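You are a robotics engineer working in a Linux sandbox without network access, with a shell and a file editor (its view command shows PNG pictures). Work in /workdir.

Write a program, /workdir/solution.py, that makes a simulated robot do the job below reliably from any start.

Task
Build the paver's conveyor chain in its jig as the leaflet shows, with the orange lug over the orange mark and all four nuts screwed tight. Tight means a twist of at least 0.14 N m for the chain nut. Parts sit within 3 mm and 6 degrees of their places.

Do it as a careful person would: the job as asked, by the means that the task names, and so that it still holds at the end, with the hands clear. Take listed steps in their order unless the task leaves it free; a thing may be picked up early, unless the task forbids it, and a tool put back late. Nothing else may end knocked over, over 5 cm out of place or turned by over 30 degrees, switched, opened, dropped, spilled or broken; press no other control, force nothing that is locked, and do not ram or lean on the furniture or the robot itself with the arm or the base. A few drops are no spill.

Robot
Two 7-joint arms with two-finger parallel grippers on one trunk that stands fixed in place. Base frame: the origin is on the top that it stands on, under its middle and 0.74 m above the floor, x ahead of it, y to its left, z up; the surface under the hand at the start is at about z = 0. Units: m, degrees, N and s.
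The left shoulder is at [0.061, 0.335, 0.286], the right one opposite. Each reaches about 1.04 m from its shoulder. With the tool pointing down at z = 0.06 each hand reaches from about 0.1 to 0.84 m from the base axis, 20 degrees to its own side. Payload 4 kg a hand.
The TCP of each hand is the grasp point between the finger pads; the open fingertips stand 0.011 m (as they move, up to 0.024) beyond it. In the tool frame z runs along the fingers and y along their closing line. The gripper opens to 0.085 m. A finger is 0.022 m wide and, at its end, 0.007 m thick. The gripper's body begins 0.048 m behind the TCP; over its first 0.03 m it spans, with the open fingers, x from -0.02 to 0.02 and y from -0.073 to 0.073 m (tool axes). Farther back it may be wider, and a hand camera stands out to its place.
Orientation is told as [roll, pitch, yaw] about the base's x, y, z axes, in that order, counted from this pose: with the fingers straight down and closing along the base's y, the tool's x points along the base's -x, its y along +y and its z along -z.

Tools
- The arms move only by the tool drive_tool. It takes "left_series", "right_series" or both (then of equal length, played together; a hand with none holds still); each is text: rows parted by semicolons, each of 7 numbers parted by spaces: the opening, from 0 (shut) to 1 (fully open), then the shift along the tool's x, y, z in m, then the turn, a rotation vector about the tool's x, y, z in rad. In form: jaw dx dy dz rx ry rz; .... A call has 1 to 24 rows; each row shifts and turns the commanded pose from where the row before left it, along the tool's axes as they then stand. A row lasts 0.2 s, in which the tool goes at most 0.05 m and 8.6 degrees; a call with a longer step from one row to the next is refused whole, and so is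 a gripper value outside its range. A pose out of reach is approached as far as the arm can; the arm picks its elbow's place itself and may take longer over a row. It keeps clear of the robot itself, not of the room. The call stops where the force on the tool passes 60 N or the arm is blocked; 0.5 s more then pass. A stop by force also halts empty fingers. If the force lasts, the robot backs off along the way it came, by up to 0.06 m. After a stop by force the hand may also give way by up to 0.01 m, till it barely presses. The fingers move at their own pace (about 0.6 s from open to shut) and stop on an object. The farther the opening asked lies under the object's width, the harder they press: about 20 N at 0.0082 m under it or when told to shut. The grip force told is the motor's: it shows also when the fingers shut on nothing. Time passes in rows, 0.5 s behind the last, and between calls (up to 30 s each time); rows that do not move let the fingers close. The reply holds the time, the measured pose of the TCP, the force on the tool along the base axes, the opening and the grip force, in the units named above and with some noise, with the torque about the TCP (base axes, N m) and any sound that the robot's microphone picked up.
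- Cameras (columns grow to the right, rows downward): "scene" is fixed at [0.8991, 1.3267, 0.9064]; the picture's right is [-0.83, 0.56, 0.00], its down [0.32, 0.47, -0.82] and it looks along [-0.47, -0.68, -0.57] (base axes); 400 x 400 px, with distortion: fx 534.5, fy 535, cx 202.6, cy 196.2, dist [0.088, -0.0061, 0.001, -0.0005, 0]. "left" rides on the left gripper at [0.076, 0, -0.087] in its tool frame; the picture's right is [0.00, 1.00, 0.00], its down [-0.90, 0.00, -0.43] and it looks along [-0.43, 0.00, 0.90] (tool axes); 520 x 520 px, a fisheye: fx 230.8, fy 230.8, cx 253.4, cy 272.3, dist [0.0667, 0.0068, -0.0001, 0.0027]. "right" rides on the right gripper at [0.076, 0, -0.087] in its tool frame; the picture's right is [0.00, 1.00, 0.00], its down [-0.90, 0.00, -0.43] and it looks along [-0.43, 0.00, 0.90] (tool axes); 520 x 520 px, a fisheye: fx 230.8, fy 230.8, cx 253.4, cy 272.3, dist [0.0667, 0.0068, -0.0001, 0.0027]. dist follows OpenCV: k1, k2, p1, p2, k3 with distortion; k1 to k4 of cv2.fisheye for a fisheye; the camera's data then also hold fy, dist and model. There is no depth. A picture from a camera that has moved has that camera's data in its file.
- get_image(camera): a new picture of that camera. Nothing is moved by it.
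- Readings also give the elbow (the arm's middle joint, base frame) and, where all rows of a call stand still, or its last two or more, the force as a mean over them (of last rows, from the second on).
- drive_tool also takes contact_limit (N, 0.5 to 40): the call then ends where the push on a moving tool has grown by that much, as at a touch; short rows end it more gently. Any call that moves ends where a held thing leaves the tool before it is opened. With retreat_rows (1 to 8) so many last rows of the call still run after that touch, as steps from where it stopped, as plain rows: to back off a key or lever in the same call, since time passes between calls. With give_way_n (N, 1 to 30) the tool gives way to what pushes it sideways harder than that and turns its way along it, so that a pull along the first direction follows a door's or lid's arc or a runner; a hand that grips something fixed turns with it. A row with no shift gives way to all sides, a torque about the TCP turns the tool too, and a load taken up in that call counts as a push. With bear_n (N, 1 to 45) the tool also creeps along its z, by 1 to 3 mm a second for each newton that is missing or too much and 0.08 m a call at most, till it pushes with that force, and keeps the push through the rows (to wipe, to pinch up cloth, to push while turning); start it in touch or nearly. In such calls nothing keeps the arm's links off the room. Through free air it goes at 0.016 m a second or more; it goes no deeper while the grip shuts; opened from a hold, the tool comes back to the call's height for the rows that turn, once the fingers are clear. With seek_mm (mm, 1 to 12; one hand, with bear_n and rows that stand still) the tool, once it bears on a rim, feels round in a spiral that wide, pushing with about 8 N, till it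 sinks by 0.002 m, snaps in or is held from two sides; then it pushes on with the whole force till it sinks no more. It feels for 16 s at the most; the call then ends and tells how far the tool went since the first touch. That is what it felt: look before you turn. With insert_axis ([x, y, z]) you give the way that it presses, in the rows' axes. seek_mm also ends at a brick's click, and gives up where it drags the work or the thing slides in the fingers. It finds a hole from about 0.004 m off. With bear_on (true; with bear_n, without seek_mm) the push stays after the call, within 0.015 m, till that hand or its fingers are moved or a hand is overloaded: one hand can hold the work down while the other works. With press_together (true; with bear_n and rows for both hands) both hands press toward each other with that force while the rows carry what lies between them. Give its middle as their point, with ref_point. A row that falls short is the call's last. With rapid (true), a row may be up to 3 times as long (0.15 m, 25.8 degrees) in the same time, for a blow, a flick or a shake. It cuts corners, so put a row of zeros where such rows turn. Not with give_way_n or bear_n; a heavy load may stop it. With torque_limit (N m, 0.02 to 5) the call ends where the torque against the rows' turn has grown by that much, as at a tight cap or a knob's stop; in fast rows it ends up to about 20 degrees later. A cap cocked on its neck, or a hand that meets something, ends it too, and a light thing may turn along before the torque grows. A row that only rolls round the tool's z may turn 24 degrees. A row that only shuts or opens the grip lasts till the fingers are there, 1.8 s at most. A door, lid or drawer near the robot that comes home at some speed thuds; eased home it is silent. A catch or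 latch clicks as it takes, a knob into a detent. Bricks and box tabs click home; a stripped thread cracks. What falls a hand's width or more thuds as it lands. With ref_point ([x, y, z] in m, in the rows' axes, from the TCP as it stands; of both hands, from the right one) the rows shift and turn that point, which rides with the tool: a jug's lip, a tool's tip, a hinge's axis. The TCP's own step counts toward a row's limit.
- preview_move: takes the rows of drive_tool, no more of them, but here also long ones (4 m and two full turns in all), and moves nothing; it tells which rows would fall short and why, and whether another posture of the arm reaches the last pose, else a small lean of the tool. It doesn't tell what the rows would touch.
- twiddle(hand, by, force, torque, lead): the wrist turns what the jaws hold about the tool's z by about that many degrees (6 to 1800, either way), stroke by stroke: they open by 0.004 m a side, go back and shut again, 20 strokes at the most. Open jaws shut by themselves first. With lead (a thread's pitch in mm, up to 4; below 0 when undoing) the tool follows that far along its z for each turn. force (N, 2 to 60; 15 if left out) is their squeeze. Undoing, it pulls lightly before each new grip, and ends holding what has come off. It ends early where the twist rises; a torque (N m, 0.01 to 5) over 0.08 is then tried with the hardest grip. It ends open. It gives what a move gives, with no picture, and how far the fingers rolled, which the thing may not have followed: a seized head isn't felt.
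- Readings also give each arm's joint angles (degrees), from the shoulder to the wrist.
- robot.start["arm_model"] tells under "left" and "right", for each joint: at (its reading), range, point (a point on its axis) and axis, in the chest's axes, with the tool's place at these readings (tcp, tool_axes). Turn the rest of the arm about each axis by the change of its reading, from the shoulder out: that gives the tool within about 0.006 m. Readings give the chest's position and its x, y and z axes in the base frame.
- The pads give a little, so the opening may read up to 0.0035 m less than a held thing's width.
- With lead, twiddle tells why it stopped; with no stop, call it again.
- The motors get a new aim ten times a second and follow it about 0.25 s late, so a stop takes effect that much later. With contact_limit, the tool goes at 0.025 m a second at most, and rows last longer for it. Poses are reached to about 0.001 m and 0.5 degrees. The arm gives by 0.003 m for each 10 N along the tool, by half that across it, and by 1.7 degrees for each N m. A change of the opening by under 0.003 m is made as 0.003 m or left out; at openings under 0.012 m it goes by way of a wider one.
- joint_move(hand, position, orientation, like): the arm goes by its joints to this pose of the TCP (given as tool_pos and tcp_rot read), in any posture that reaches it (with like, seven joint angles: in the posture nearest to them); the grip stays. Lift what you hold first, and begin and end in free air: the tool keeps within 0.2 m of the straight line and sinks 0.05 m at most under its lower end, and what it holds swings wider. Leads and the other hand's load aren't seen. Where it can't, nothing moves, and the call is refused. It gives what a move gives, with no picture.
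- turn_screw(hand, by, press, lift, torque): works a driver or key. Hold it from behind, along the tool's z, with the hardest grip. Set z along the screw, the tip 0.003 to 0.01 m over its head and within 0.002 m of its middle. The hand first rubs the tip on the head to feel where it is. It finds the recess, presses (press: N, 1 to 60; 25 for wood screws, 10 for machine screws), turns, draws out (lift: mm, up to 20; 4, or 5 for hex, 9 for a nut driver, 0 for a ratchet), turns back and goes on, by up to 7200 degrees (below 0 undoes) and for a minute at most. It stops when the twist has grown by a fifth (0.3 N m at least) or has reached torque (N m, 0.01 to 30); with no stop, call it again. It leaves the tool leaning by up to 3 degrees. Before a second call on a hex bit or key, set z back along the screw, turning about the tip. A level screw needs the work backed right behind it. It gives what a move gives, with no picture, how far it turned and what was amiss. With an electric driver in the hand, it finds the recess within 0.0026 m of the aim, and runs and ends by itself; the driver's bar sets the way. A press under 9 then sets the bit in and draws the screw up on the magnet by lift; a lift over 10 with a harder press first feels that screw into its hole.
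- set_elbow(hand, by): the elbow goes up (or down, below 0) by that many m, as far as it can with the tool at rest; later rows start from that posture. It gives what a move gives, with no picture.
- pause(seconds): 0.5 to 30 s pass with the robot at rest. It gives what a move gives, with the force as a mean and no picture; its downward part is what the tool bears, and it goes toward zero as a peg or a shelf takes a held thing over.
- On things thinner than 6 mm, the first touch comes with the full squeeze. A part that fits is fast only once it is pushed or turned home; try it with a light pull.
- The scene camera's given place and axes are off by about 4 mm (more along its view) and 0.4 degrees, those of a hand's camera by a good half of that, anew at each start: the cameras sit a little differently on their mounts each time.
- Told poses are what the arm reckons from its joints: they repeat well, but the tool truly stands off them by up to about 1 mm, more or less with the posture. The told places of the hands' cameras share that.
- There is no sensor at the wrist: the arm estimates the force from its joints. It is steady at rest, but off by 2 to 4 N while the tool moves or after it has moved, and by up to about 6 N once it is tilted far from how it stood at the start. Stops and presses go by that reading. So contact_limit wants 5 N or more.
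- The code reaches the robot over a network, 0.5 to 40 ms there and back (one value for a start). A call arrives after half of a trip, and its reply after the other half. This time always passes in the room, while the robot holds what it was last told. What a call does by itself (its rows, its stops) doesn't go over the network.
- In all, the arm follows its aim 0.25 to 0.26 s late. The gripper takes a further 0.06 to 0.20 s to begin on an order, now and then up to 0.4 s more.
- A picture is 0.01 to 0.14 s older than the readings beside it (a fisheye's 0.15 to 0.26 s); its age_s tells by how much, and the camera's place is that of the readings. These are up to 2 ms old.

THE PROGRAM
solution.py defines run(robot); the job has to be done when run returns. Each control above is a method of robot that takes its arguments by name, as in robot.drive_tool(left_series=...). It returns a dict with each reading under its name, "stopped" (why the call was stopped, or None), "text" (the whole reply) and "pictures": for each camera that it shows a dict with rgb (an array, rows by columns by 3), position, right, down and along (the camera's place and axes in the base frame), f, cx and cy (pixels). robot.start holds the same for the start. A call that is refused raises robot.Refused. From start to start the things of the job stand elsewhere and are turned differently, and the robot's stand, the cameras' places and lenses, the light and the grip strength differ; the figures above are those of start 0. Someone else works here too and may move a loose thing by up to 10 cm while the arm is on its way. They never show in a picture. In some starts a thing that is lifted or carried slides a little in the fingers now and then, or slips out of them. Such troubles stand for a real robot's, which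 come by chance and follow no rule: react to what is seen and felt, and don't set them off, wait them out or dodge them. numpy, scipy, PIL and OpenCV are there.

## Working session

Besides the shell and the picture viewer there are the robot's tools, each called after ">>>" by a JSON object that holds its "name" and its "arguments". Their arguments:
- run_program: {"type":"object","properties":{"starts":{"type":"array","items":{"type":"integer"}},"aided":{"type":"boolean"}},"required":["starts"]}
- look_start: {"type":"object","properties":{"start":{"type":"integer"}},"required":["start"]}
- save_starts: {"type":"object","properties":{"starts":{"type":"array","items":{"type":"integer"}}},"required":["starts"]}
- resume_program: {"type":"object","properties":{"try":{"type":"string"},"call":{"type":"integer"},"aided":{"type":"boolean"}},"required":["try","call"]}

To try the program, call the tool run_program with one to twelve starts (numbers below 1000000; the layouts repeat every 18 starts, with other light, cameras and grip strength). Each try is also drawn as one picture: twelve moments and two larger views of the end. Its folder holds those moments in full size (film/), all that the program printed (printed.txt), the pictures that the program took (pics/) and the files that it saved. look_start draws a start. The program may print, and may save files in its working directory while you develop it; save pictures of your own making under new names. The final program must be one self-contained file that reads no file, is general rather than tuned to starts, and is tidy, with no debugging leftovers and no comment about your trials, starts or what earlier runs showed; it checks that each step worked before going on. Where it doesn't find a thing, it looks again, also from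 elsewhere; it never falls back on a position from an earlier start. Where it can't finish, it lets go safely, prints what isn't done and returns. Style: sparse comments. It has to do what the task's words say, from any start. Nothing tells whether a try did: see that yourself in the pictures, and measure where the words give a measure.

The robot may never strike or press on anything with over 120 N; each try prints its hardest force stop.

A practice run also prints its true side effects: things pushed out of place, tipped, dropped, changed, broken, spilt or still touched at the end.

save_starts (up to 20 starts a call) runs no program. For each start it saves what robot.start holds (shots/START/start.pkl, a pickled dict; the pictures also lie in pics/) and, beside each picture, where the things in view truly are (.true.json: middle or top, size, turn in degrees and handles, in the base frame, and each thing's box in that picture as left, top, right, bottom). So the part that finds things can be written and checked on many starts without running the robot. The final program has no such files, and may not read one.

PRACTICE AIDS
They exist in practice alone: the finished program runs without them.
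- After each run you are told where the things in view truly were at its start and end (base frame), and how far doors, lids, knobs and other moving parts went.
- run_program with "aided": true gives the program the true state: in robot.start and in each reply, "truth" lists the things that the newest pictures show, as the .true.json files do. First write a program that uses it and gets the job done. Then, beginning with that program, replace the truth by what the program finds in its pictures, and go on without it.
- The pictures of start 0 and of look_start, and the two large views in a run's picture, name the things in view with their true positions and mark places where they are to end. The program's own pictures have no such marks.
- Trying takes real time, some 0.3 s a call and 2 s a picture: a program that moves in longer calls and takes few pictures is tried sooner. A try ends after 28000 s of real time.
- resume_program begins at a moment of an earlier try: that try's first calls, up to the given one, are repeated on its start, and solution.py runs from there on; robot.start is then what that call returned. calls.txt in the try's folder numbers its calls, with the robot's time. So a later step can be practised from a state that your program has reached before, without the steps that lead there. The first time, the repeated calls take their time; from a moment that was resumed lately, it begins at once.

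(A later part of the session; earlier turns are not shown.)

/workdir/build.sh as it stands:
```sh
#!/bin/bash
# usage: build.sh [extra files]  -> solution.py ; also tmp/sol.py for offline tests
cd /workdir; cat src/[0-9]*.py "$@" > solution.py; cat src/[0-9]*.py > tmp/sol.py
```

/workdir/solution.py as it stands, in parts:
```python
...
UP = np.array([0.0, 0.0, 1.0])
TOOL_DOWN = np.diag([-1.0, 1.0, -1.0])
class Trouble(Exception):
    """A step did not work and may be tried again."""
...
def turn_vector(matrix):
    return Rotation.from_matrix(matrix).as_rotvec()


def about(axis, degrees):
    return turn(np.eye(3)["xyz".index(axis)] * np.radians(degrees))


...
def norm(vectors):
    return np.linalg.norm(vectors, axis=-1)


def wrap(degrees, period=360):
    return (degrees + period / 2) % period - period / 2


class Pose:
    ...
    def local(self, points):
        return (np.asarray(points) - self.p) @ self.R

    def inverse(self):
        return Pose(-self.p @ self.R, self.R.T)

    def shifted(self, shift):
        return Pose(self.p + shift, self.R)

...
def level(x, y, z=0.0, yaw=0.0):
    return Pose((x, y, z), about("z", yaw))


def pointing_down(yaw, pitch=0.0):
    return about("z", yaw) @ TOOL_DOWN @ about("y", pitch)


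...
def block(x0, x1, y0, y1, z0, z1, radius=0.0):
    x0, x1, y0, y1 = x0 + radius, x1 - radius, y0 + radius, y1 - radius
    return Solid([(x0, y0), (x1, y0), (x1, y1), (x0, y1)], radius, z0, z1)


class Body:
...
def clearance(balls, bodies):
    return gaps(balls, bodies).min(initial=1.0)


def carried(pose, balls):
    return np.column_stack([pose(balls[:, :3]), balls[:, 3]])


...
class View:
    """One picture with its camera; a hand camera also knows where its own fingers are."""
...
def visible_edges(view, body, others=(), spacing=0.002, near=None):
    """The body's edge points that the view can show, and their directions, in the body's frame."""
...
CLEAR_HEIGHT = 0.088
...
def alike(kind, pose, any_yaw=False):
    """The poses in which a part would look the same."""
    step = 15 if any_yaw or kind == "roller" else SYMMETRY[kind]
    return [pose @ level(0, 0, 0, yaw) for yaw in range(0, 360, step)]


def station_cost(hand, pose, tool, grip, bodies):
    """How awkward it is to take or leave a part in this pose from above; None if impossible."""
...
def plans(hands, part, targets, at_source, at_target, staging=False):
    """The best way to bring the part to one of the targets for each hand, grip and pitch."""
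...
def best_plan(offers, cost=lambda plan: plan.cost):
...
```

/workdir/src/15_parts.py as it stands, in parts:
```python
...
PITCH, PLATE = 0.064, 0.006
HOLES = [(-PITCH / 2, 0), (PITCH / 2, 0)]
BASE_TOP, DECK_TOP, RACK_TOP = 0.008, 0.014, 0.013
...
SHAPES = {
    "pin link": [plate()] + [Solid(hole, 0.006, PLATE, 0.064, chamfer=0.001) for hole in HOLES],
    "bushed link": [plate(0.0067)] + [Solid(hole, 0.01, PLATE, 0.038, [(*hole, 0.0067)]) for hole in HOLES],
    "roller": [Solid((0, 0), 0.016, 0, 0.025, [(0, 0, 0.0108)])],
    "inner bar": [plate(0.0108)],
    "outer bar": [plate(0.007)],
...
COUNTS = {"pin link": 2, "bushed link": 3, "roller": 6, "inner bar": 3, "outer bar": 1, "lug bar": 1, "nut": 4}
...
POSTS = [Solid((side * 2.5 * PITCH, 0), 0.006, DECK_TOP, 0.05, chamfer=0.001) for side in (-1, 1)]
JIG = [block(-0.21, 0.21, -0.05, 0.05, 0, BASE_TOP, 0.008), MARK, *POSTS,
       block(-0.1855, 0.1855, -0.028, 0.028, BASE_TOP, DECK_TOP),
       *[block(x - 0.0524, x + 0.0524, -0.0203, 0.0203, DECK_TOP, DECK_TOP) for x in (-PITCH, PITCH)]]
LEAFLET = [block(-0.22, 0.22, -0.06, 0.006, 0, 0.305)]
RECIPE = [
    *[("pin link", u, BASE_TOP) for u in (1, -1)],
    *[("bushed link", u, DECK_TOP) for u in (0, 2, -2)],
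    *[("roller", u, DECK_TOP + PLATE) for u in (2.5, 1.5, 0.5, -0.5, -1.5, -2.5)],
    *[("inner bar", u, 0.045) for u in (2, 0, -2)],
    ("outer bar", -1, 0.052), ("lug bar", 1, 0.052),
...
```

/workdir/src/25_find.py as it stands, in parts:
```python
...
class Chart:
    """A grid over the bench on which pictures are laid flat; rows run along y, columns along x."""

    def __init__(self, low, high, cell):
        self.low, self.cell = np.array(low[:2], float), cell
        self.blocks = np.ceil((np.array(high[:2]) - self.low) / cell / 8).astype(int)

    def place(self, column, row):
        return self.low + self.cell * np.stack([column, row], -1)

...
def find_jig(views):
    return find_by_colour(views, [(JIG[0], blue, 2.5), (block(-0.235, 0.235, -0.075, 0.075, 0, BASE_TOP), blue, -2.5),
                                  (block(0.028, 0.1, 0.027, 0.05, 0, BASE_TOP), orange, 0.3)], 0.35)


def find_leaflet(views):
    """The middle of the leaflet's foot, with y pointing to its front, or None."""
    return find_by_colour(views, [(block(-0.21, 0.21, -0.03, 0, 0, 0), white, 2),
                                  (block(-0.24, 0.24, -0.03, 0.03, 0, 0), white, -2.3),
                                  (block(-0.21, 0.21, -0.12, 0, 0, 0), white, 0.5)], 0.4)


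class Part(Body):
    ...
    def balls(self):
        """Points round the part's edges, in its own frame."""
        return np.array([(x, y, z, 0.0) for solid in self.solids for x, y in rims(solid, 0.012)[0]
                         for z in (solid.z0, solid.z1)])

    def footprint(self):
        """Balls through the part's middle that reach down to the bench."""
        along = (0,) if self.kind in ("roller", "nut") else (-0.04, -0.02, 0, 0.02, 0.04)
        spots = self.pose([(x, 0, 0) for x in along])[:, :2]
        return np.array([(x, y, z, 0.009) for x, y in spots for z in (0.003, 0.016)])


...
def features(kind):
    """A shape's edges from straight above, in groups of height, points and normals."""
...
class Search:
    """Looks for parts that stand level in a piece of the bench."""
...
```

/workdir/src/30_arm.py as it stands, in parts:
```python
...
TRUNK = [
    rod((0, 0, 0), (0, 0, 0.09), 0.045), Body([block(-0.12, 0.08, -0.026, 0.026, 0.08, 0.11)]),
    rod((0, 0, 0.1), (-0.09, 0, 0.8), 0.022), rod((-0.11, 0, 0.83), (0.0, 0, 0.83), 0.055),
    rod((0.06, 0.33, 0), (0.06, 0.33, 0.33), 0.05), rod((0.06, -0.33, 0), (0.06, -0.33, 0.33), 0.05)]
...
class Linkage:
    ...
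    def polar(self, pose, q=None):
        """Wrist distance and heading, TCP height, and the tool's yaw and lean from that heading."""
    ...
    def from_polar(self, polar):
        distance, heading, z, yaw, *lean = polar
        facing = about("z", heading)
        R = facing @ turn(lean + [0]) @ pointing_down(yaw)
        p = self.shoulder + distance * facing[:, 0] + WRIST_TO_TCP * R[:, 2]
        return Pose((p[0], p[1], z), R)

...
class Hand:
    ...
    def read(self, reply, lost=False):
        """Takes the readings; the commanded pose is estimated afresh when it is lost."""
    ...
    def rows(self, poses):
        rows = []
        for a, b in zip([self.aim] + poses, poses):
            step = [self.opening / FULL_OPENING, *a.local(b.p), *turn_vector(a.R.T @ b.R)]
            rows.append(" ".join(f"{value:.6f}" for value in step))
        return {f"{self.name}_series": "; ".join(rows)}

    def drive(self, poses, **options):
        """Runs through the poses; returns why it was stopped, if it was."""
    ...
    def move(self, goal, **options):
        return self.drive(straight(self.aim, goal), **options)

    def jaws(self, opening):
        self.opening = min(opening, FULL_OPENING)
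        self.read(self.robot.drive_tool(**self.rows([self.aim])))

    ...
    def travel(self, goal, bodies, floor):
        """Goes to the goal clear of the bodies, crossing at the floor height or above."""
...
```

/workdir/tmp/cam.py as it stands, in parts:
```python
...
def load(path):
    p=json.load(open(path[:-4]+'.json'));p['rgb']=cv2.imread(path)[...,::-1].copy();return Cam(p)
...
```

```bash
cd /workdir && cat > src/50_job.py <<'E'

# ---------------------------------------------------------------- the job

PARKED = {"left": (0.36, 70, 0.3, 150), "right": (0.26, -10, 0.5, 300)}
SURVEY = {
    "left": [(0.27, -25, 90), (0.26, -72, 110), (0.48, -62, 150), (0.43, -18, 180), (0.54, 8, 180),
             (0.47, 33, 180), (0.27, 40, 120)],
    "right": [(0.44, 80, 90), (0.27, 66, 140), (0.27, 45, 180)]}
ON_BENCH = (0.004, 0.004, 0, 0, 0, 0.1)


class Job:
    def __init__(self, robot):
        self.robot = robot
        self.hands = [Hand(robot, "right"), Hand(robot, "left")]
        self.busy = list(self.hands)
        self.jig = None
        self.fixed = list(TRUNK)
        self.loose, self.mounted = [], []

    # ---- getting about

    def obstacles(self, but=None):
        return self.fixed + [part for part in self.loose + self.mounted if part is not but]

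    def go(self, hand, goal, but=None):
        """Parks the other hand and brings this one to the goal; False if there is no way."""
        other, = (each for each in self.hands if each is not hand)
        if other in self.busy:
            self.park(other)
        if hand not in self.busy:
            self.busy.append(hand)
        return self.cross(hand, goal, but)

    def cross(self, hand, goal, but=None):
        other, = (each for each in self.hands if each is not hand)
        bodies = self.obstacles(but) + other.bodies() + [BENCH]
        if not hand.travel(goal, bodies, min(hand.aim.p[2], goal.p[2])):
            return False
        if abs(hand.q[2]) > 0.6:
            hand.read(self.robot.set_elbow(hand=hand.name, by=0.3))
        return True

    def park(self, hand):
        if not self.cross(hand, hand.linkage.from_polar(np.array([*PARKED[hand.name], 0, 0]))):
            raise Trouble(f"the {hand.name} arm finds no way to its rest")
        self.busy.remove(hand)

    def look(self, hand):
        hand.read(self.robot.drive_tool(**hand.rows([hand.aim])))
        picture = self.robot.get_image(camera=hand.name)["pictures"][hand.name]
        return View(picture, hand.pose, hand.width, hand.mount_error)

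    def tour(self, hand, poses):
        return [self.look(hand) for pose in poses if self.go(hand, pose)]

    # ---- learning the bench

    def learn_bench(self):
        pictures = self.robot.start["pictures"]
        views = [View(pictures["scene"])] + [View(pictures[h.name], h.pose, h.width) for h in self.hands]
        rough = find_jig(views)
        if rough is None:
            raise Trouble("the jig is not to be seen")
        self.fixed = TRUNK + [Body([block(-1, 1, -1, -0.125, 0, 0.28), block(-1, 1, -1, -0.39, 0, 0.43)], rough)]
        views = []
        for hand in self.hands:
            around = self.tour(hand, self.over_jig(hand, rough))
            rough = find_jig(around) or rough
            hand.mount_error, self.jig, support = calibrate(around, Body(JIG, rough))
            if support < 0.5:
                raise Trouble("the jig does not look as it should")
            self.furnish(find_leaflet(views + around))
            views += around + self.tour(hand, self.over_bench(hand))
        self.search(views)
        self.furnish_rack()

    def over_jig(self, hand, jig):
        poses = []
        for u, yaw in ((0.05, 65), (0.05, 155), (-0.07, 245), (-0.07, 335)):
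            pose = Pose(jig((u, 0, 0.12)), pointing_down(jig.yaw + yaw))
            relative = hand.linkage.polar(pose)[3]
            poses.append(Pose(pose.p, about("z", np.clip(relative, 20, 340) - relative) @ pose.R))
        return sorted(poses, key=lambda pose: -hand.linkage.polar(pose)[3])

    def over_bench(self, hand):
        return [hand.linkage.from_polar(np.array([distance, heading, 0.22, yaw, 0, 0]))
                for distance, heading, yaw in SURVEY[hand.name]]

    def furnish(self, leaflet):
        if leaflet is not None:
            self.fixed = TRUNK + [Body(JIG, self.jig), Body(LEAFLET, leaflet @ Pose(R=about("x", 30))),
                                  Body([block(-1, 1, -1, -0.39, 0, 0.43)], self.jig)]

    def furnish_rack(self):
        bars = np.array([part.pose.p for part in self.loose if part.pose.p[2] > RACK_TOP / 2])
        if len(bars):
            u, v, _ = self.jig.local(bars).T
            self.fixed.append(Body([block(u.min() - 0.045, u.max() + 0.045, np.median(v) - 0.034,
                                          np.median(v) + 0.034, 0, RACK_TOP)], self.jig))

    def missing(self):
        return {kind: count - sum(part.kind == kind for part in self.loose + self.mounted)
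                for kind, count in COUNTS.items()}

    def search(self, views):
        eyes = np.array([view.camera.p for view in views])
        reach = 0.05 + 0.7 * eyes[:, 2].max()
        known = [body for body in self.obstacles() if not getattr(body, "is_rack", False)]
        self.loose += Search(views, eyes.min(0) - reach, eyes.max(0) + reach).parts(self.missing(), known)

    def review(self, view, focus):
        """Measures the loose parts round a point afresh, and looks for any that have gone."""
        for part in list(self.loose):
            if norm(part.pose.p - focus) > 0.13:
                continue
            others = [other for other in self.loose + self.mounted if other is not part]
            if len(visible_edges(view, part, others)[0]) < 0.4 * len(features(part.kind)[0][1]):
                continue
            pose, support = fit([view], part, ON_BENCH, others, windows=(6, 3, 1.5, 1.5))
            if support > 0.35:
                part.pose = pose
            else:
                self.loose.remove(part)
        if any(self.missing().values()):
            self.search([view])

    # ---- handling a part

    def choose(self, kind, seat):
        def cost(plan):
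            return plan.cost + 0.5 * (plan.hand not in self.busy)

        targets = alike(kind, seat, any_yaw=kind == "nut")
        parts = [part for part in self.loose if part.kind == kind]
        options = [best_plan(plans(self.hands, part, targets, self.obstacles(), self.obstacles(part)), cost)
                   for part in parts]
        if any(options):
            return min(filter(None, options), key=cost), True
        for part in parts:
            for spot in self.free_spots(part):
                plan = best_plan(plans(self.hands, part, alike(kind, spot, any_yaw=True), self.obstacles(),
                                       self.obstacles(part), staging=True), cost)
                if plan is None:
                    continue
                moved = Part(kind, plan.target)
                others = self.obstacles(part)
                if best_plan(plans(self.hands, moved, targets, others + [moved], others)):
                    return plan, False
        raise Trouble(f"no {kind} is within reach" if parts else f"no {kind} is to be seen")

    def free_spots(self, part):
        spots = [self.jig @ level(u, v) for u in np.arange(-0.3, 0.31, 0.05) for v in np.arange(-0.15, 0.16, 0.05)]
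        free = [spot for spot in spots if clearance(np.array([[*spot.p[:2], 0.01, 0.07]]), self.obstacles()) > 0]
        return sorted(free, key=lambda spot: norm(spot.p - part.pose.p))[::2][:6]

    def fetch(self, plan):
        """Takes the part up; returns its pose in the tool's frame."""
        hand, part, grip = plan.hand, plan.part, plan.grip
        tool, variant = grip.tool(plan.pitch), part.pose.inverse() @ plan.source
        lift = (CLEAR_HEIGHT - part.pose.p[2]) * UP
        hand.opening = grip.opening
        if not self.go(hand, (plan.source @ tool).shifted(lift)):
            raise Trouble(f"there is no way to the {part.kind}")
        self.review(self.look(hand), part.pose.p)
        source = part.pose @ variant
        if part not in self.loose or norm(source.p - plan.source.p) > 0.008:
            raise Trouble(f"the {part.kind} has moved")
        if not station_cost(hand, source, tool, grip, self.obstacles()):
            raise Trouble(f"something is in the way of the {part.kind}")
        goal = source @ tool
        hand.move(goal.shifted(lift))
        why = hand.move(goal.shifted(0.004 * UP), contact_limit=10) or hand.creep(goal, contact_limit=10)
        if not why:
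            hand.jaws(0)
            if abs(hand.width - grip.width) > 0.004:
                why = "the grip has the wrong width"
        held = hand.pose.inverse() @ source
        held.p[1] = tool.inverse().p[1]
        why = why or hand.move(goal.shifted(0.01 * UP)) or hand.move(goal.shifted(lift))
        if why:
            hand.jaws(grip.opening)
            hand.move(goal.shifted(lift))
            raise Trouble(f"taking the {part.kind} failed: {why}")
        self.loose.remove(part)
        hand.load = carried(held, part.balls())
        return held

    def sight(self, plan, held, side):
        """Carries the part to where the camera sees both it and its place."""
        hand = plan.hand
        hover = plan.target.shifted((CLEAR_HEIGHT - plan.target.p[2]) * UP) @ held.inverse()
        heading = about("z", Pose(R=hover.R @ TOOL_DOWN).yaw)
        for offset in ((0.045, 0.03), (0.045, -0.03), (0.02, 0.04), (0.02, -0.04), (0, 0.05), (0, -0.05), (0, 0)):
            if self.go(hand, hover.shifted(heading @ (*offset, 0))):
                return self.look(hand), heading
        raise Trouble("there is no way to the jig")

    def measure_held(self, view, part, held, heading):
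        part.pose = view.tool @ held
        spin = 0 if part.kind == "roller" else 0.1 if part.kind in ("pin link", "nut") else 0.02
        part.pose, support = fit([view], part, (0.003, 0.001, 0.0005, 0.005, 0.02, spin), axes=heading,
                                 windows=(8, 4, 2, 1.5, 1.5))
        if support < 0.3:
            raise Trouble(f"the {part.kind} is not seen in the fingers")
        return view.tool.inverse() @ part.pose

    def measure_chain(self, view, focus, held=()):
        """Brings the jig and the parts on it into line with the picture."""
        jig = Body(JIG, self.jig)
        pose, support = fit([view], jig, (0.003, 0.003, 0.002, 0, 0, 0.005), [*held, *self.loose],
                            self.mounted, near=focus)
        if support < 0.3:
            raise Trouble("the jig is not where it was")
        shift, self.jig = pose @ self.jig.inverse(), pose
        for part in self.mounted:
            part.pose = shift @ part.pose
        for part in self.mounted:
            if norm((part.pose.p - focus)[:2]) < 0.1:
                others = [Body(DECK, pose), *held, *[other for other in self.mounted if other is not part]]
                spin = 0 if part.kind == "roller" else 0.003
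                found, support = fit([view], part, (2e-4, 2e-4, 0, 0, 0, spin), others, windows=(2.5, 1.5, 1.5))
                if support > 0.3:
                    part.pose = found

    def seat(self, kind, u, z):
        """Where the part belongs, going by the pins and bushes as they stand."""
        nominal = self.jig @ level(u * PITCH, 0, z)
        if kind == "pin link":
            return nominal
        carrier = "bushed link" if kind in ("roller", "inner bar") else "pin link"
        pegs = [part.pose((*hole, 0)) for part in self.mounted if part.kind == carrier for hole in HOLES]
        pegs = np.array(pegs + [self.jig((*post.corners[0], 0)) for post in POSTS if carrier == "pin link"])
        holes = nominal([(0, 0, 0)] if kind in ("roller", "nut") else [(*hole, 0) for hole in HOLES])
        mates = np.array([pegs[norm((pegs - hole)[:, :2]).argmin()] for hole in holes])
        along = mates[-1] - mates[0] if len(mates) > 1 else nominal.R[:, 0]
        return level(*mates.mean(0)[:2], nominal.p[2], np.degrees(np.arctan2(along[1], along[0])))

    def mount(self, plan, held, kind, u, z):
        hand, part = plan.hand, plan.part
        variant = level(0, 0, 0, wrap(plan.target.yaw - self.jig.yaw))
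        view, heading = self.sight(plan, held, 1)
        held = self.measure_held(view, part, held, heading)
        self.measure_chain(view, plan.target.p, [part])
        target = self.seat(kind, u, z) @ variant
        if kind in ("roller", "nut"):
            target = level(*target.p, part.pose.yaw)
        goal = target @ held.inverse()
        hand.move(goal.shifted((CLEAR_HEIGHT - z) * UP))
        why = self.lower(hand, goal, [rim - z for rim in RIMS[kind]], kind)
        if why:
            raise Trouble(f"the {kind} did not go on: {why}")
        if kind == "nut":
            self.screw(hand, goal)
        hand.jaws(plan.grip.opening)
        hand.load = hand.load[:0]
        hand.move(goal.shifted((CLEAR_HEIGHT - z) * UP))
        part.pose = target
        view = self.look(hand)
        self.measure_chain(view, target.p, [part])
        target = self.seat(kind, u, z) @ variant
        others = [Body(DECK, self.jig), *self.mounted]
        part.pose, support = fit([view], Part(kind, target), (0.002, 0.002, 0.002, 0.02, 0.02, 0.03), others)
        self.verdict = (target.inverse() @ part.pose, support)
        part.pose = fit([view], Part(kind, target), (0.002, 0.002, 0, 0, 0, 0.03), others)[0]
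        self.mounted.append(part)

    def lower(self, hand, goal, rims, kind):
        for rim in rims:
            why = (hand.move(goal.shifted((rim + 0.006) * UP), contact_limit=12)
                   or hand.creep(goal.shifted((rim + 0.002) * UP), contact_limit=12)
                   or hand.creep(goal.shifted((rim - 0.004) * UP), contact_limit=12))
            if why:
                return why if kind != "nut" else None
        if kind == "nut":
            return None
        return hand.move(goal, contact_limit=12) if hand.pose.p[2] > goal.p[2] else None

    def screw(self, hand, goal):
        for _ in range(3):
            reply = self.robot.twiddle(hand=hand.name, by=1800, torque=0.25, lead=1.75)
            hand.read(reply, lost=True)
            if reply["stopped"]:
                break

    def put_down(self, plan, held):
        hand, part = plan.hand, plan.part
        goal = plan.target @ held.inverse()
        if not self.go(hand, goal.shifted(CLEAR_HEIGHT * UP)):
            raise Trouble("there is no way to a free spot")
        self.look(hand)
        hand.move(goal.shifted(0.0005 * UP), contact_limit=8)
        hand.jaws(plan.grip.opening)
        hand.load = hand.load[:0]
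        hand.move(goal.shifted(CLEAR_HEIGHT * UP))
        part.pose = plan.target
        self.loose.append(part)

    def step(self, kind, u, z):
        for _ in range(5):
            try:
                plan, direct = self.choose(kind, self.seat(kind, u, z))
                held = self.fetch(plan)
            except Trouble as trouble:
                print("trouble:", trouble)
                continue
            if direct:
                return self.mount(plan, held, kind, u, z)
            self.put_down(plan, held)
        raise Trouble(f"the {kind} could not be fitted")


def run(robot):
    job = Job(robot)
    try:
        job.learn_bench()
        for step in RECIPE:
            job.step(*step)
    except Trouble as trouble:
        print("not done:", trouble)
E
python - <<'E'
s=open('/workdir/src/15_parts.py').read()
s=s.replace("LEAFLET = [block(-0.22, 0.22, -0.06, 0.006, 0, 0.305)]",'''DECK = [block(-0.1855, 0.1855, -0.028, 0.028, 0, DECK_TOP - 0.0005), *POSTS]
LEAFLET = [block(-0.22, 0.22, -0.25, 0.006, 0, 0.305)]
BENCH = Body([block(-1.5, 1.5, -1.5, 1.5, -0.1, 0)])
RIMS = {"pin link": [DECK_TOP], "bushed link": [0.072, 0.05], "roller": [0.052], "inner bar": [0.052],
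        "outer bar": [0.072], "lug bar": [0.072], "nut": [0.072]}''')
open('/workdir/src/15_parts.py','w').write(s)
s=open('/workdir/src/30_arm.py').read()
s=s.replace('''    def jaws(self''','''    def creep(self, goal, **options):
        count = int(norm(goal.p - self.aim.p) / 0.0015) + 1
        return self.drive([Pose(p, goal.R) for p in np.linspace(self.aim.p, goal.p, count + 1)[1:]], **options)

    def jaws(self''')
open('/workdir/src/30_arm.py','w').write(s)
s=open('/workdir/src/25_find.py').read()
s=s.replace("(x, y, z, 0.009) for x, y in spots for z in (0.003, 0.016)","(x, y, z, 0.014 if self.kind == \"roller\" else 0.009) for x, y in spots for z in (0.003, 0.016)")
open('/workdir/src/25_find.py','w').write(s)
E
cat > dev/dbg.py <<'E'

# ---- dev only
import pickle as _pk, time as _tm
np.set_printoptions(precision=2,suppress=True,linewidth=200)
_LOG=open('dbg.txt','w');_N=[0];_JOB=[None]
def dbg(*a):
    j=_JOB[0];t=max(h.reply['time_s'] for h in j.hands) if j else 0
    print(f'{t:6.1f}',*a,file=_LOG,flush=True)
def _rel(a,b):
    d=a.inverse()@b;return f'{d.p*1e3} {np.degrees(turn_vector(d.R))}'
def _wrap(cls,name,after=None,before=None):
    f=getattr(cls,name)
    def g(self,*a,**k):
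        if before:before(self,*a,**k)
        try: r=f(self,*a,**k)
        except Trouble as e: dbg('  TROUBLE in',name,':',e);raise
        if after:after(self,r,*a,**k)
        return r
    setattr(cls,name,g)
def _init(self,r,robot):_JOB[0]=self
_wrap(Job,'__init__',_init)
_View0=View.__init__
def _vi(self,picture,tool=None,opening=None,mount_error=np.zeros(6)):
    _View0(self,picture,tool,opening,mount_error);self.args=(picture,tool and (tool.p,tool.R),opening,np.array(mount_error))
View.__init__=_vi
_P=lambda p:(p.p,p.R)
def _look(self,v,hand):
    _N[0]+=1;v.n=_N[0];pic=dict(v.args[0]);pic['rgb']=cv2.imencode('.png',np.asarray(pic['rgb']))[1]
    _pk.dump(dict(pic=pic,tool=v.args[1],opening=v.args[2],mount=v.args[3],hand=hand.name,jig=self.jig and _P(self.jig),
        loose=[(p.kind,*_P(p.pose)) for p in self.loose],mounted=[(p.kind,*_P(p.pose)) for p in self.mounted],fits=[]),open(f'v{v.n:03d}.pkl','wb'))
    dbg('  look',v.n,hand.name,hand.pose.p*1e3,'w',round(hand.width*1e3,1))
_wrap(Job,'look',_look)
_fit0=fit;_FITS=[]
def fit(views,body,freedom,*a,**k):
    pose,s=_fit0(views,body,freedom,*a,**k);kind=getattr(body,'kind','jig')
    _FITS.append((getattr(views[0],'n',0),kind,_P(body.pose),_P(pose),s));_pk.dump(_FITS,open('fits.pkl','wb'))
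    dbg('     fit',kind,body.pose.p*1e3,_rel(body.pose,pose),f'{s:.2f}');return pose,s
_cal0=calibrate
def calibrate(v,b):
    r=_cal0(v,b);dbg('calib',len(v),r[0]*1e3,r[1].p*1e3,round(r[1].yaw,2),round(r[2],2));return r
def _drive(self,r,poses,**o):
    if o or r or len(poses)<4:
        dbg('    drive',len(poses),'z %.1f'%(poses[-1].p[2]*1e3),'miss',(self.pose.p-poses[-1].p)*1e3,np.degrees(turn_vector(self.pose.R@poses[-1].R.T)),'F',self.force,'w %.1f'%(self.width*1e3),r or '')
_wrap(Hand,'drive',_drive)
_wrap(Hand,'jaws',lambda s,r,o:dbg('    jaws',round(o,3),'w %.1f'%(s.width*1e3),s.reply[s.name+'_grip_force'],'F',s.force))
_wrap(Hand,'travel',lambda s,r,g,*a:r or dbg('    NO WAY',s.name,g.p))
_wrap(Job,'choose',lambda s,r,*a:dbg(' plan',r[0].hand.name,r[0].part.pose.p*1e3,'cost %.1f'%r[0].cost,'pitch',r[0].pitch,'yaw %.0f'%r[0].target.yaw,r[1]))
_wrap(Job,'search',lambda s,r,*a:dbg(' search -> missing',{k:v for k,v in s.missing().items() if v}))
_wrap(Job,'step',before=lambda s,*a:dbg('STEP',*a))
_wrap(Job,'mount',lambda s,r,*a:dbg(' VERDICT',a[2],_rel(Pose(),s.verdict[0]),'%.2f'%s.verdict[1]))
_wrap(Job,'fetch')
_run0=run
def run(robot):
    class R:
        def __getattr__(s,n):
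            f=getattr(robot,n)
            if n not in('twiddle','set_elbow'):return f
            def g(**k):
                r=f(**k);h=k['hand'];dbg('   ',n,k,r[h+'_tool_pos'],r[h+'_tcp_rot'],r['stopped'],'|',[l for l in r['text'].split('\n') if not l.startswith(('left_','right_','chest','time_s'))] if n=='twiddle' else '');return r
            return g
    t=_tm.time();_run0(R());dbg('END real',round(_tm.time()-t))
E
./build.sh dev/dbg.py && python -c "import ast;ast.parse(open('solution.py').read())"
```

```text
(no output)
```

>>> {"name": "run_program", "arguments": {"starts": [1,4]}}

```text
start 1: the program ran to its end; ended at 405 s after 319 calls; force stops 0; side effects: none; picture: runs/009_start1/film.png
truly, at the start (base frame, m): pin link middle [0.558, 0.299, 0.032], turned -122.0 degrees; pin link middle [0.497, 0.478, 0.032], turned 52.0 degrees; bushed link middle [0.401, 0.518, 0.019], turned 12.0 degrees; inner side bar middle [0.231, 0.288, 0.016], turned -45.0 degrees; bushed link middle [0.327, 0.425, 0.019], turned -61.0 degrees; inner side bar middle [0.184, 0.241, 0.016], turned -45.0 degrees; bushed link middle [0.669, 0.507, 0.019], turned -8.0 degrees; inner side bar middle [0.138, 0.195, 0.016], turned -45.0 degrees; chain roller middle [0.139, 0.065, 0.013], turned -64.0 degrees; chain roller middle [0.129, -0.03, 0.013], turned -55.0 degrees; chain roller middle [0.281, -0.196, 0.013], turned 84.0 degrees; chain roller middle [0.292, 0.02, 0.013], turned 77.0 degrees; chain roller middle [0.153, -0.131, 0.013], turned 99.0 degrees; chain roller middle [0.234, -0.105, 0.013], turned 134.0 degrees; outer side bar middle [0.091, 0.148, 0.016], turned -45.0 degrees; slat lug bar middle [0.037, 0.093, 0.016], turned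 -45.0 degrees
truly, at the end (base frame, m): pin link middle [0.395, 0.261, 0.042], turned -135.0 degrees; pin link middle [0.305, 0.171, 0.042], turned 45.0 degrees; bushed link middle [0.44, 0.305, 0.035], turned 45.0 degrees; inner side bar middle [0.231, 0.288, 0.016], turned -45.0 degrees; bushed link middle [0.35, 0.215, 0.035], turned -135.0 degrees; inner side bar middle [0.184, 0.241, 0.016], turned -45.0 degrees; bushed link middle [0.26, 0.126, 0.035], turned -135.0 degrees; inner side bar middle [0.138, 0.195, 0.016], turned -45.0 degrees; chain roller middle [0.327, 0.193, 0.035], turned -16.0 degrees; chain roller middle [0.129, -0.03, 0.013], turned -55.0 degrees; chain roller middle [0.308, -0.139, 0.013], turned 89.0 degrees; chain roller middle [0.417, 0.283, 0.035], turned 121.0 degrees; chain roller middle [0.372, 0.238, 0.035], turned 158.0 degrees; chain roller middle [0.462, 0.328, 0.035], turned -156.0 degrees; outer side bar middle [0.091, 0.148, 0.016], turned -45.0 degrees; slat lug bar middle [0.037, 0.093, 0.016], turned -45.0 degrees
trouble: the pin link has moved
not done: the left arm was stopped on its way: stopped in row 4 (left hand): the held thing left the tool; the commanded pose is now the measured one

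start 4: the program ran to its end; ended at 235 s after 194 calls; force stops 0; side effects: none; picture: runs/009_start4/film.png
truly, at the start (base frame, m): pin link middle [0.51, 0.259, 0.032], turned -139.0 degrees; pin link middle [0.528, 0.531, 0.032], turned 107.0 degrees; bushed link middle [0.261, 0.417, 0.019], turned -45.0 degrees; inner side bar middle [0.231, 0.288, 0.016], turned -45.0 degrees; bushed link middle [0.386, 0.446, 0.019], turned -39.0 degrees; inner side bar middle [0.184, 0.241, 0.016], turned -45.0 degrees; bushed link middle [0.358, 0.559, 0.019], turned -138.0 degrees; inner side bar middle [0.138, 0.195, 0.016], turned -45.0 degrees; chain roller middle [0.146, 0.064, 0.013], turned -170.0 degrees; chain roller middle [0.18, -0.194, 0.013], turned 123.0 degrees; chain roller middle [0.314, -0.061, 0.013], turned -15.0 degrees; chain roller middle [0.183, -0.022, 0.013], turned 42.0 degrees; chain roller middle [0.14, -0.083, 0.013], turned -44.0 degrees; chain roller middle [0.316, 0.047, 0.013], turned 180.0 degrees; outer side bar middle [0.091, 0.148, 0.016], turned -45.0 degrees; slat lug bar middle [0.037, 0.093, 0.016], turned -45.0 degrees
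truly, at the end (base frame, m): pin link middle [0.395, 0.261, 0.042], turned -135.0 degrees; pin link middle [0.304, 0.171, 0.042], turned 45.0 degrees; bushed link middle [0.169, 0.416, 0.019], turned -43.0 degrees; inner side bar middle [0.231, 0.288, 0.016], turned -45.0 degrees; bushed link middle [0.35, 0.216, 0.035], turned -136.0 degrees; inner side bar middle [0.184, 0.241, 0.016], turned -45.0 degrees; bushed link middle [0.44, 0.305, 0.035], turned -134.0 degrees; inner side bar middle [0.138, 0.195, 0.016], turned -45.0 degrees; chain roller middle [0.146, 0.064, 0.013], turned -170.0 degrees; chain roller middle [0.18, -0.194, 0.013], turned 123.0 degrees; chain roller middle [0.314, -0.061, 0.013], turned -15.0 degrees; chain roller middle [0.183, -0.022, 0.013], turned 42.0 degrees; chain roller middle [0.14, -0.083, 0.013], turned -44.0 degrees; chain roller middle [0.316, 0.047, 0.013], turned 180.0 degrees; outer side bar middle [0.091, 0.148, 0.016], turned -45.0 degrees; slat lug bar middle [0.037, 0.093, 0.016], turned -45.0 degrees
trouble: taking the bushed link failed: the grip has the wrong width
trouble: the bushed link has moved
trouble: no bushed link is to be seen
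trouble: no bushed link is to be seen
trouble: no bushed link is to be seen
not done: the bushed link could not be fitted
```

```bash
cd /workdir && head -c 11000 runs/009_start1/dbg.txt | cut -c1-190
```

```text
   7.4     set_elbow {'hand': 'left', 'by': 0.3} [0.1836, 0.6678, 0.2997] [0.2, 0.2, -140.0] None | 
  11.4   look 1 right [298.3 166.5 120.2] w 85.2
  15.0   look 2 right [298.9 167.3 120.1] w 85.2
  17.8     set_elbow {'hand': 'right', 'by': 0.3} [0.3836, 0.2515, 0.1198] [0.2, -0.1, -160.1] None | 
  20.1   look 3 right [383.5 251.5 119.7] w 85.2
  22.9     set_elbow {'hand': 'right', 'by': 0.3} [0.3836, 0.2512, 0.1206] [-0.1, -0.2, 109.8] None | 
  25.7   look 4 right [383.5 251.  120.1] w 85.2
  25.7 calib 4 [ 0.92 -1.41  6.21  1.04 -3.47  1.74] [350.14 216.11   0.  ] 44.97 0.86
  35.2   look 5 right [137.1 102.5 219.9] w 85.2
  37.7   look 6 right [170.6 -83.5 220.2] w 85.2
  39.2     drive 3 z 220.0 miss [ 0.65 -0.14 -0.3 ] [ 0.14  0.28 -0.  ] F [-0.6  2.2 -0.6] w 85.2 
  39.9   look 7 right [ 251.7 -139.1  219.7] w 85.2
  43.0     set_elbow {'hand': 'right', 'by': 0.3} [0.3165, -0.3747, 0.5006] [-0.1, 0.1, -70.1] None | 
  48.7   look 8 left [299.  166.8 119.9] w 85.2
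  52.4   look 9 left [384.5 251.3 120. ] w 85.2
  55.9   look 10 left [383.9 251.2 119.8] w 85.2
  58.8     set_elbow {'hand': 'left', 'by': 0.3} [0.2988, 0.166, 0.1198] [0.0, -0.1, 20.2] None | 
  60.7   look 11 left [298.9 166.  119.8] w 85.2
  60.7 calib 4 [-0.05  1.3   0.33 -3.43  2.27  1.58] [349.08 215.54   0.  ] 44.94 0.86
  69.5   look 12 left [305.4 215.8 220.1] w 85.2
  71.2     set_elbow {'hand': 'left', 'by': 0.3} [0.1407, 0.0831, 0.2203] [0.2, 0.0, 38.1] None | 
  72.7   look 13 left [140.7  83.1 220.3] w 85.2
  75.5   look 14 left [286.8 -93.4 220.6] w 85.2
  78.8   look 15 left [469.6 197.5 219.5] w 85.2
  82.8   look 16 left [595.  405.7 219.4] w 85.2
  85.5   look 17 left [454.3 586.3 219.7] w 85.2
  88.4   look 18 left [267.2 504.  219.5] w 85.2
  88.4  search -> missing {'lug bar': 1}
  88.4 STEP pin link 1 0.008
  88.4  plan left [557.43 298.15   0.  ] cost 1.0 pitch 0 yaw 45 True
 106.4   look 19 left [557.8 298.1 129.1] w 85.2
 106.4      fit pin link [557.43 298.15   0.  ] [-0.31 -0.88 -0.  ] [ 0.    0.   -1.24] 0.75
 106.4      fit nut [524.69 407.94   0.  ] [-1.38  1.26 -0.  ] [-0.    0.   -0.78] 0.84
 106.4  search -> missing {'lug bar': 1}
 107.8     drive 1 z 130.0 miss [-0.02 -0.13 -0.48] [ 0.08  0.31 -0.02] F [0.6 0.5 1.2] w 85.2 
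 111.7     drive 2 z 46.0 miss [ 0.18  0.17 -0.68] [0.08 0.31 0.08] F [-0.3 -0.4  0.2] w 85.2 
 112.8     drive 3 z 42.0 miss [ 0.48 -0.13 -0.38] [0.08 0.31 0.08] F [-0.9 -0.5  0. ] w 85.2 
 114.4     jaws 0 w 75.6 42.6 F [-1.  -1.  -0.3]
 115.3     drive 1 z 52.0 miss [-0.62  0.47 -1.18] [-0.08  0.05  0.08] F [-0.7 -1.3 -2.7] w 75.6 
 116.2     drive 2 z 130.0 miss [-1.02  0.47 -0.28] [-0.14 -0.03  0.08] F [-0.7 -1.2 -4.2] w 75.6 
 118.6   look 20 left [341.2 272.5 129. ] w 75.6
 118.6      fit pin link [341.31 272.29  87.  ] [-1.21  0.52 -1.24] [-0.5   0.13  1.05] 0.81
 118.6      fit jig [349.08 215.54   0.  ] [-0.23 -0.43 -0.03] [ 0.    0.   -0.02] 0.83
 119.7     drive 2 z 131.2 miss [-0.1   0.95 -1.31] [-0.09  0.1   0.05] F [-0.8 -0.4 -1.4] w 75.6 
 123.0     drive 2 z 63.2 miss [ 0.1   0.35 -0.31] [-0.16  0.03  0.05] F [-2.1 -0.9 -2.1] w 75.6 
 124.1     drive 3 z 59.2 miss [-0.2   0.45 -0.81] [-0.16  0.03  0.05] F [-2.1 -1.1 -2.1] w 75.6 
 125.4     drive 4 z 53.2 miss [ 0.1   0.25 -0.01] [-0.16  0.03  0.05] F [-2.  -0.4 -2.2] w 75.6 
 126.1     drive 1 z 51.2 miss [-0.1   0.15  0.49] [-0.16 -0.12  0.05] F [-1.6 -0.7 -0.9] w 75.6 
 127.0     jaws 0.085 w 85.2 0.0 F [-1.1 -0.8  0.5]
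 128.1     drive 2 z 131.2 miss [-0.4  -0.05  0.69] [ 0.12  0.02 -0.05] F [-0.7 -1.  -0.8] w 85.2 
 128.8   look 21 left [395.5 260.8 130.7] w 85.2
 128.8      fit jig [349.21 215.07  -0.03] [0.22 0.26 0.14] [0.   0.   0.04] 0.86
 128.8      fit pin link [394.47 260.63   8.11] [ 0.15  0.23 -0.8 ] [ 0.21 -0.06 -0.06] 0.83
 128.8      fit pin link [394.47 260.63   8.11] [ 0.08 -0.13 -0.  ] [ 0. -0. -0.] 0.82
 128.8  VERDICT pin link [ 0.15  0.23 -0.8 ] [ 0.21 -0.06 -0.06] 0.83
 128.8 STEP pin link -1 0.008
 128.8  plan left [495.48 477.35   0.  ] cost 1.1 pitch 0 yaw 45 True
 131.5   look 22 left [495.7 478.  129.9] w 85.2
 131.5      fit bushed link [400.21 517.78   0.  ] [-0.84  0.97 -0.  ] [-0.   0.  -1.2] 0.67
 131.5      fit pin link [495.48 477.35   0.  ] [-0.2  -0.57 -0.  ] [-0.   -0.    3.09] 0.04
 131.5      fit nut [530.2  562.38   0.  ] [ 0.68  1.97 -0.  ] [-0.    0.    1.01] 0.78
 131.5      fit nut [587.87 464.96   0.  ] [ 1.5   0.68 -0.  ] [-0.    0.    0.51] 0.74
 131.5      fit nut [526.37 407.12  -0.  ] [ 1.18 -2.07 -0.  ] [ 0.   -0.   -1.02] 0.77
 131.5  search -> missing {'lug bar': 1}
 131.5   TROUBLE in fetch : the pin link has moved
 131.5  plan left [424.79 442.4    0.  ] cost 1.0 pitch 0 yaw 45 True
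 133.3     drive 2 z 130.0 miss [-0.29 -0.5  -0.08] [ 0.13 -0.34  0.  ] F [ 0.3 -0.1 -0.1] w 85.2 
 134.1   look 23 left [425.  442.1 129.6] w 85.2
 134.1      fit bushed link [401.24 517.01  -0.  ] [ 0.49  0.14 -0.  ] [-0.   -0.    0.91] 0.68
 134.1      fit bushed link [327.19 424.19   0.  ] [-1.08  0.59 -0.  ] [-0.   -0.   -1.31] 0.85
 134.1      fit nut [524.68 408.8   -0.  ] [ 0.44 -0.22 -0.  ] [-0.   -0.    0.44] 0.72
 134.1      fit pin link [424.79 442.4    0.  ] [-0.96  1.83 -0.  ] [ 0.    0.   -1.38] 0.79
 134.1  search -> missing {'lug bar': 1}
 135.6     drive 1 z 130.0 miss [-0.15  0.4  -0.48] [ 0.02 -0.14 -0.02] F [ 0.6 -0.4 -0.7] w 85.2 
 139.5     drive 2 z 46.0 miss [ 0.15  0.3  -0.98] [ 0.   -0.   -0.02] F [-1.5 -1.1  1.3] w 85.2 
 140.6     drive 3 z 42.0 miss [0.45 0.7  0.22] [ 0.02 -0.14 -0.02] F [-0.6 -1.1  0.1] w 85.2 
 142.2     jaws 0 w 75.6 42.8 F [-0.8 -0.8 -0.2]
 143.0     drive 1 z 52.0 miss [-0.05  0.6  -1.18] [ 0.   -0.   -0.02] F [-0.6 -0.5 -2.3] w 75.6 
 143.9     drive 2 z 130.0 miss [-0.15  0.4   0.02] [ 0.   -0.   -0.02] F [ 1.1 -0.3 -3.8] w 75.6 
 146.9   look 24 left [250.7 181.5 130. ] w 75.6
 146.9      fit pin link [250.91 181.29  87.7 ] [-1.01  0.41 -1.06] [-0.62  0.12  1.3 ] 0.82
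 146.9      fit jig [349.19 215.41   0.11] [ 0.7  -0.45  0.11] [-0.  0. -0.] 0.86
 148.0     drive 2 z 131.6 miss [ 0.42  0.02 -0.59] [-0.09  0.07  0.06] F [-1.3 -0.9 -1.7] w 75.6 
 151.2     drive 2 z 63.6 miss [-0.28 -0.08 -0.69] [-0.02 -0.   -0.04] F [ 0.9 -0.9 -1.4] w 75.6 
 152.3     drive 3 z 59.6 miss [ 0.72  0.02 -0.09] [-0.02 -0.    0.06] F [ 0.3 -1.4 -0.8] w 75.6 
 153.7     drive 4 z 53.6 miss [ 0.32  0.42 -0.39] [-0.09 -0.07 -0.04] F [-0.6 -1.1 -1. ] w 75.6 
 154.4     drive 1 z 51.6 miss [0.42 0.42 0.81] [-0.23 -0.07  0.06] F [-0.2 -0.9  1.2] w 75.6 
 155.3     jaws 0.085 w 85.2 0.0 F [-0.7 -0.4  1.1]
 156.2     drive 2 z 131.6 miss [ 0.52 -0.28  0.51] [ 0.19 -0.08 -0.04] F [-1.3 -0.9 -0.3] w 85.2 
 156.9   look 25 left [306.  170.6 131.5] w 85.2
 156.9      fit jig [350.   215.58   0.23] [-0.16  0.45 -0.53] [ 0.    0.   -0.02] 0.86
 156.9      fit pin link [304.26 170.58   7.7 ] [ 0.08 -0.01 -0.24] [ 0.55  0.14 -0.01] 0.80
 156.9      fit pin link [304.26 170.58   7.7 ] [ 0.14 -0.27 -0.  ] [0.   0.   0.03] 0.82
 156.9  VERDICT pin link [ 0.08 -0.01 -0.24] [ 0.55  0.14 -0.01] 0.80
 156.9 STEP bushed link 0 0.014
 156.9  plan left [327.16 425.42  -0.  ] cost 0.9 pitch 0 yaw 45 True
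 161.4   look 26 left [326.7 425.7 112.3] w 50.4
 161.4      fit bushed link [400.78 516.78  -0.  ] [ 2.59 -0.1  -0.  ] [-0.   -0.   -0.39] 0.81
 161.4      fit bushed link [327.16 425.42  -0.  ] [-1.   -2.23 -0.  ] [-0.    0.   -0.09] 0.76
 161.4      fit nut [357.91 329.66   0.  ] [-2.51  0.86 -0.  ] [-0.    0.   -0.34] 0.58
 161.4  search -> missing {'lug bar': 1}
 162.8     drive 1 z 112.5 miss [ 0.17 -0.42 -0.3 ] [ 0.09  0.05 -0.1 ] F [-0.4 -1.5  0. ] w 50.4 
 166.6     drive 2 z 28.5 miss [-0.33 -0.22  0.1 ] [ 0.09  0.05 -0.1 ] F [-0.9 -1.8  0.5] w 50.4 
 167.8     drive 3 z 24.5 miss [-0.33  0.28  0.3 ] [ 0.09  0.05 -0.1 ] F [-0.2 -1.   0. ] w 50.4 
 169.4     jaws 0 w 36.0 42.4 F [-1.8 -1.4  2.1]
 170.1     drive 1 z 34.5 miss [-0.63  0.28  0.5 ] [ 0.14 -0.04 -0.1 ] F [-0.4 -0.6 -2.3] w 36.0 
 171.2     drive 2 z 112.5 miss [-0.03  0.48  1.  ] [ 0.14 -0.04 -0.1 ] F [ 0.2 -2.3 -2.2] w 36.0 
 173.5     set_elbow {'hand': 'left', 'by': 0.3} [0.3602, 0.2695, 0.1132] [0.0, -0.1, 45.2] None | 
 175.4   look 27 left [360.3 269.5 113.2] w 36.0
 175.4      fit bushed link [360.05 269.24  88.2 ] [-1.58  0.29 -0.89] [-0.09 -1.17 -0.31] 0.73
 175.4      fit jig [349.57 215.78  -0.3 ] [-0.55  0.09  0.56] [-0.   -0.   -0.04] 0.87
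 175.4      fit pin link [394.59 260.59   8.26] [-0.1  -0.02 -0.  ] [ 0.   -0.   -0.01] 0.78
 175.4      fit pin link [304.06 170.19   8.26] [ 0.07 -0.15  0.  ] [-0.    0.    0.05] 0.76
 176.5     drive 2 z 114.1 miss [ 0.   -0.09  0.4 ] [ 0.05 -0.04  0.08] F [-0.3 -0.5 -2.9] w 36.0 
 177.5     drive 1 z 104.1 miss [-0.3  -0.09  0.5 ] [-0.02  0.03 -0.02] F [-0.9 -1.  -1.9] w 36.0 
 178.6     drive 3 z 100.1 miss [-0.3  -0.19 -0.1 ] [-0.02  0.03 -0.02] F [-0.5 -0.7 -1.6] w 36.0 
 179.9     drive 4 z 94.1 miss [ 0.    0.61 -0.  ] [ 0.05 -0.04 -0.02] F [ 0.1 -1.  -1.6] w 36.0 
 180.9     drive 1 z 82.1 miss [-0.3  -0.29 -0.  ] [ 0.05 -0.04 -0.02] F [-0.6 -0.9 -0.7] w 36.0 
 182.0     drive 3 z 78.1 miss [-0.2   0.11  0.3 ] [ 0.05 -0.04 -0.02] F [-0.4 -0.5 -1.1] w 36.0 
 183.5     drive 5 z 72.1 miss [-0.6   0.11  0.3 ] [ 0.05 -0.04 -0.02] F [-0.3 -0.6 -2.1] w 36.0 
 185.3     drive 1 z 40.1 miss [-0.1  -0.19  1.2 ] [ 0.2  -0.19 -0.02] F [-0.9 -1.   1.2] w 36.0 
 186.2     jaws 0.05 w 50.8 0.1 F [-0.6 -1.   1.2]
 187.2     drive 2 z 114.1 miss [-0.3   0.11  0.1 ] [ 0.13 -0.11  0.08] F [-1.  -1.1 -0.5] w 50.8 
 187.9   look 28 left [351.  217.  113.8] w 50.8
 187.9      fit jig [349.11 215.46   0.26] [-0.04 -0.15 -0.05] [-0.    0.   -0.01] 0.76
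 187.9      fit pin link [394.62 260.36   8.21] [-0.    0.03 -0.  ] [ 0.    0.   -0.02] 0.89
 187.9      fit pin link [304.28 170.01   8.21] [-0.06  0.18 -0.  ] [ 0.   -0.   -0.05] 0.84
 187.9      fit bushed link [349.35 215.25  14.21] [-0.57 -0.2   0.99] [-0.36  1.67  0.11] 0.87
 187.9      fit bushed link [349.35 215.25  14.21] [-0.5  -0.14  0.  ] [-0.   -0.    0.14] 0.86
 187.9  VERDICT bushed link [-0.57 -0.2   0.99] [-0.36  1.67  0.11] 0.87
 187.9 STEP bushed link 2 0.014
 187.9  plan left [398.23 516.35  -0.  ] cost 0.9 pitch 0 yaw -135 True
 193.1   look 29 left [397.4 516.3 112.5] w 50.8
 193.1      fit bushed link [398.23 516.35  -0.  ] [-2.57 -1.12 -0.  ] [-0.   -0.    0.24] 0.84
 193.1  search -> missing {'lug bar': 1}
 194.4     drive 1 z 112.5 miss [-0.02 -0.55  0.1 ] [-0.2  -0.04 -0.06] F [-0.4 -1.8 -0.6] w 50.8 
 198.2     drive 2 z 28.5 miss [-0.52 -0.35 -0.6 ] [-0.2  -0.04 -0.06] F [-0.1 -0.4  0.2] w 50.8 
 199.4     drive 3 z 24.5 miss [-0.92 -0.25 -0.4 ] [-0.2  -0.04 -0.06] F [-0.2 -0.2 -0.6] w 50.8 
 200.8     jaws 0 w 36.0 42.7 F [-0.8 -0.5 -0.5]
 201.5     drive 1 z 34.5 miss [-0.72 -0.35  0.1 ] [-0.22  0.06 -0.06] F [-0.4 -0.6 -3.6] w 36.0 
 202.4     drive 2 z 112.5 miss [-0.62 -0.35  0.  ] [-0.22  0.06 -0.06] F [ 0.  -0.8 -2.6] w 36.0 
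 206.4   look 30 left [429.3 251.9 111
```

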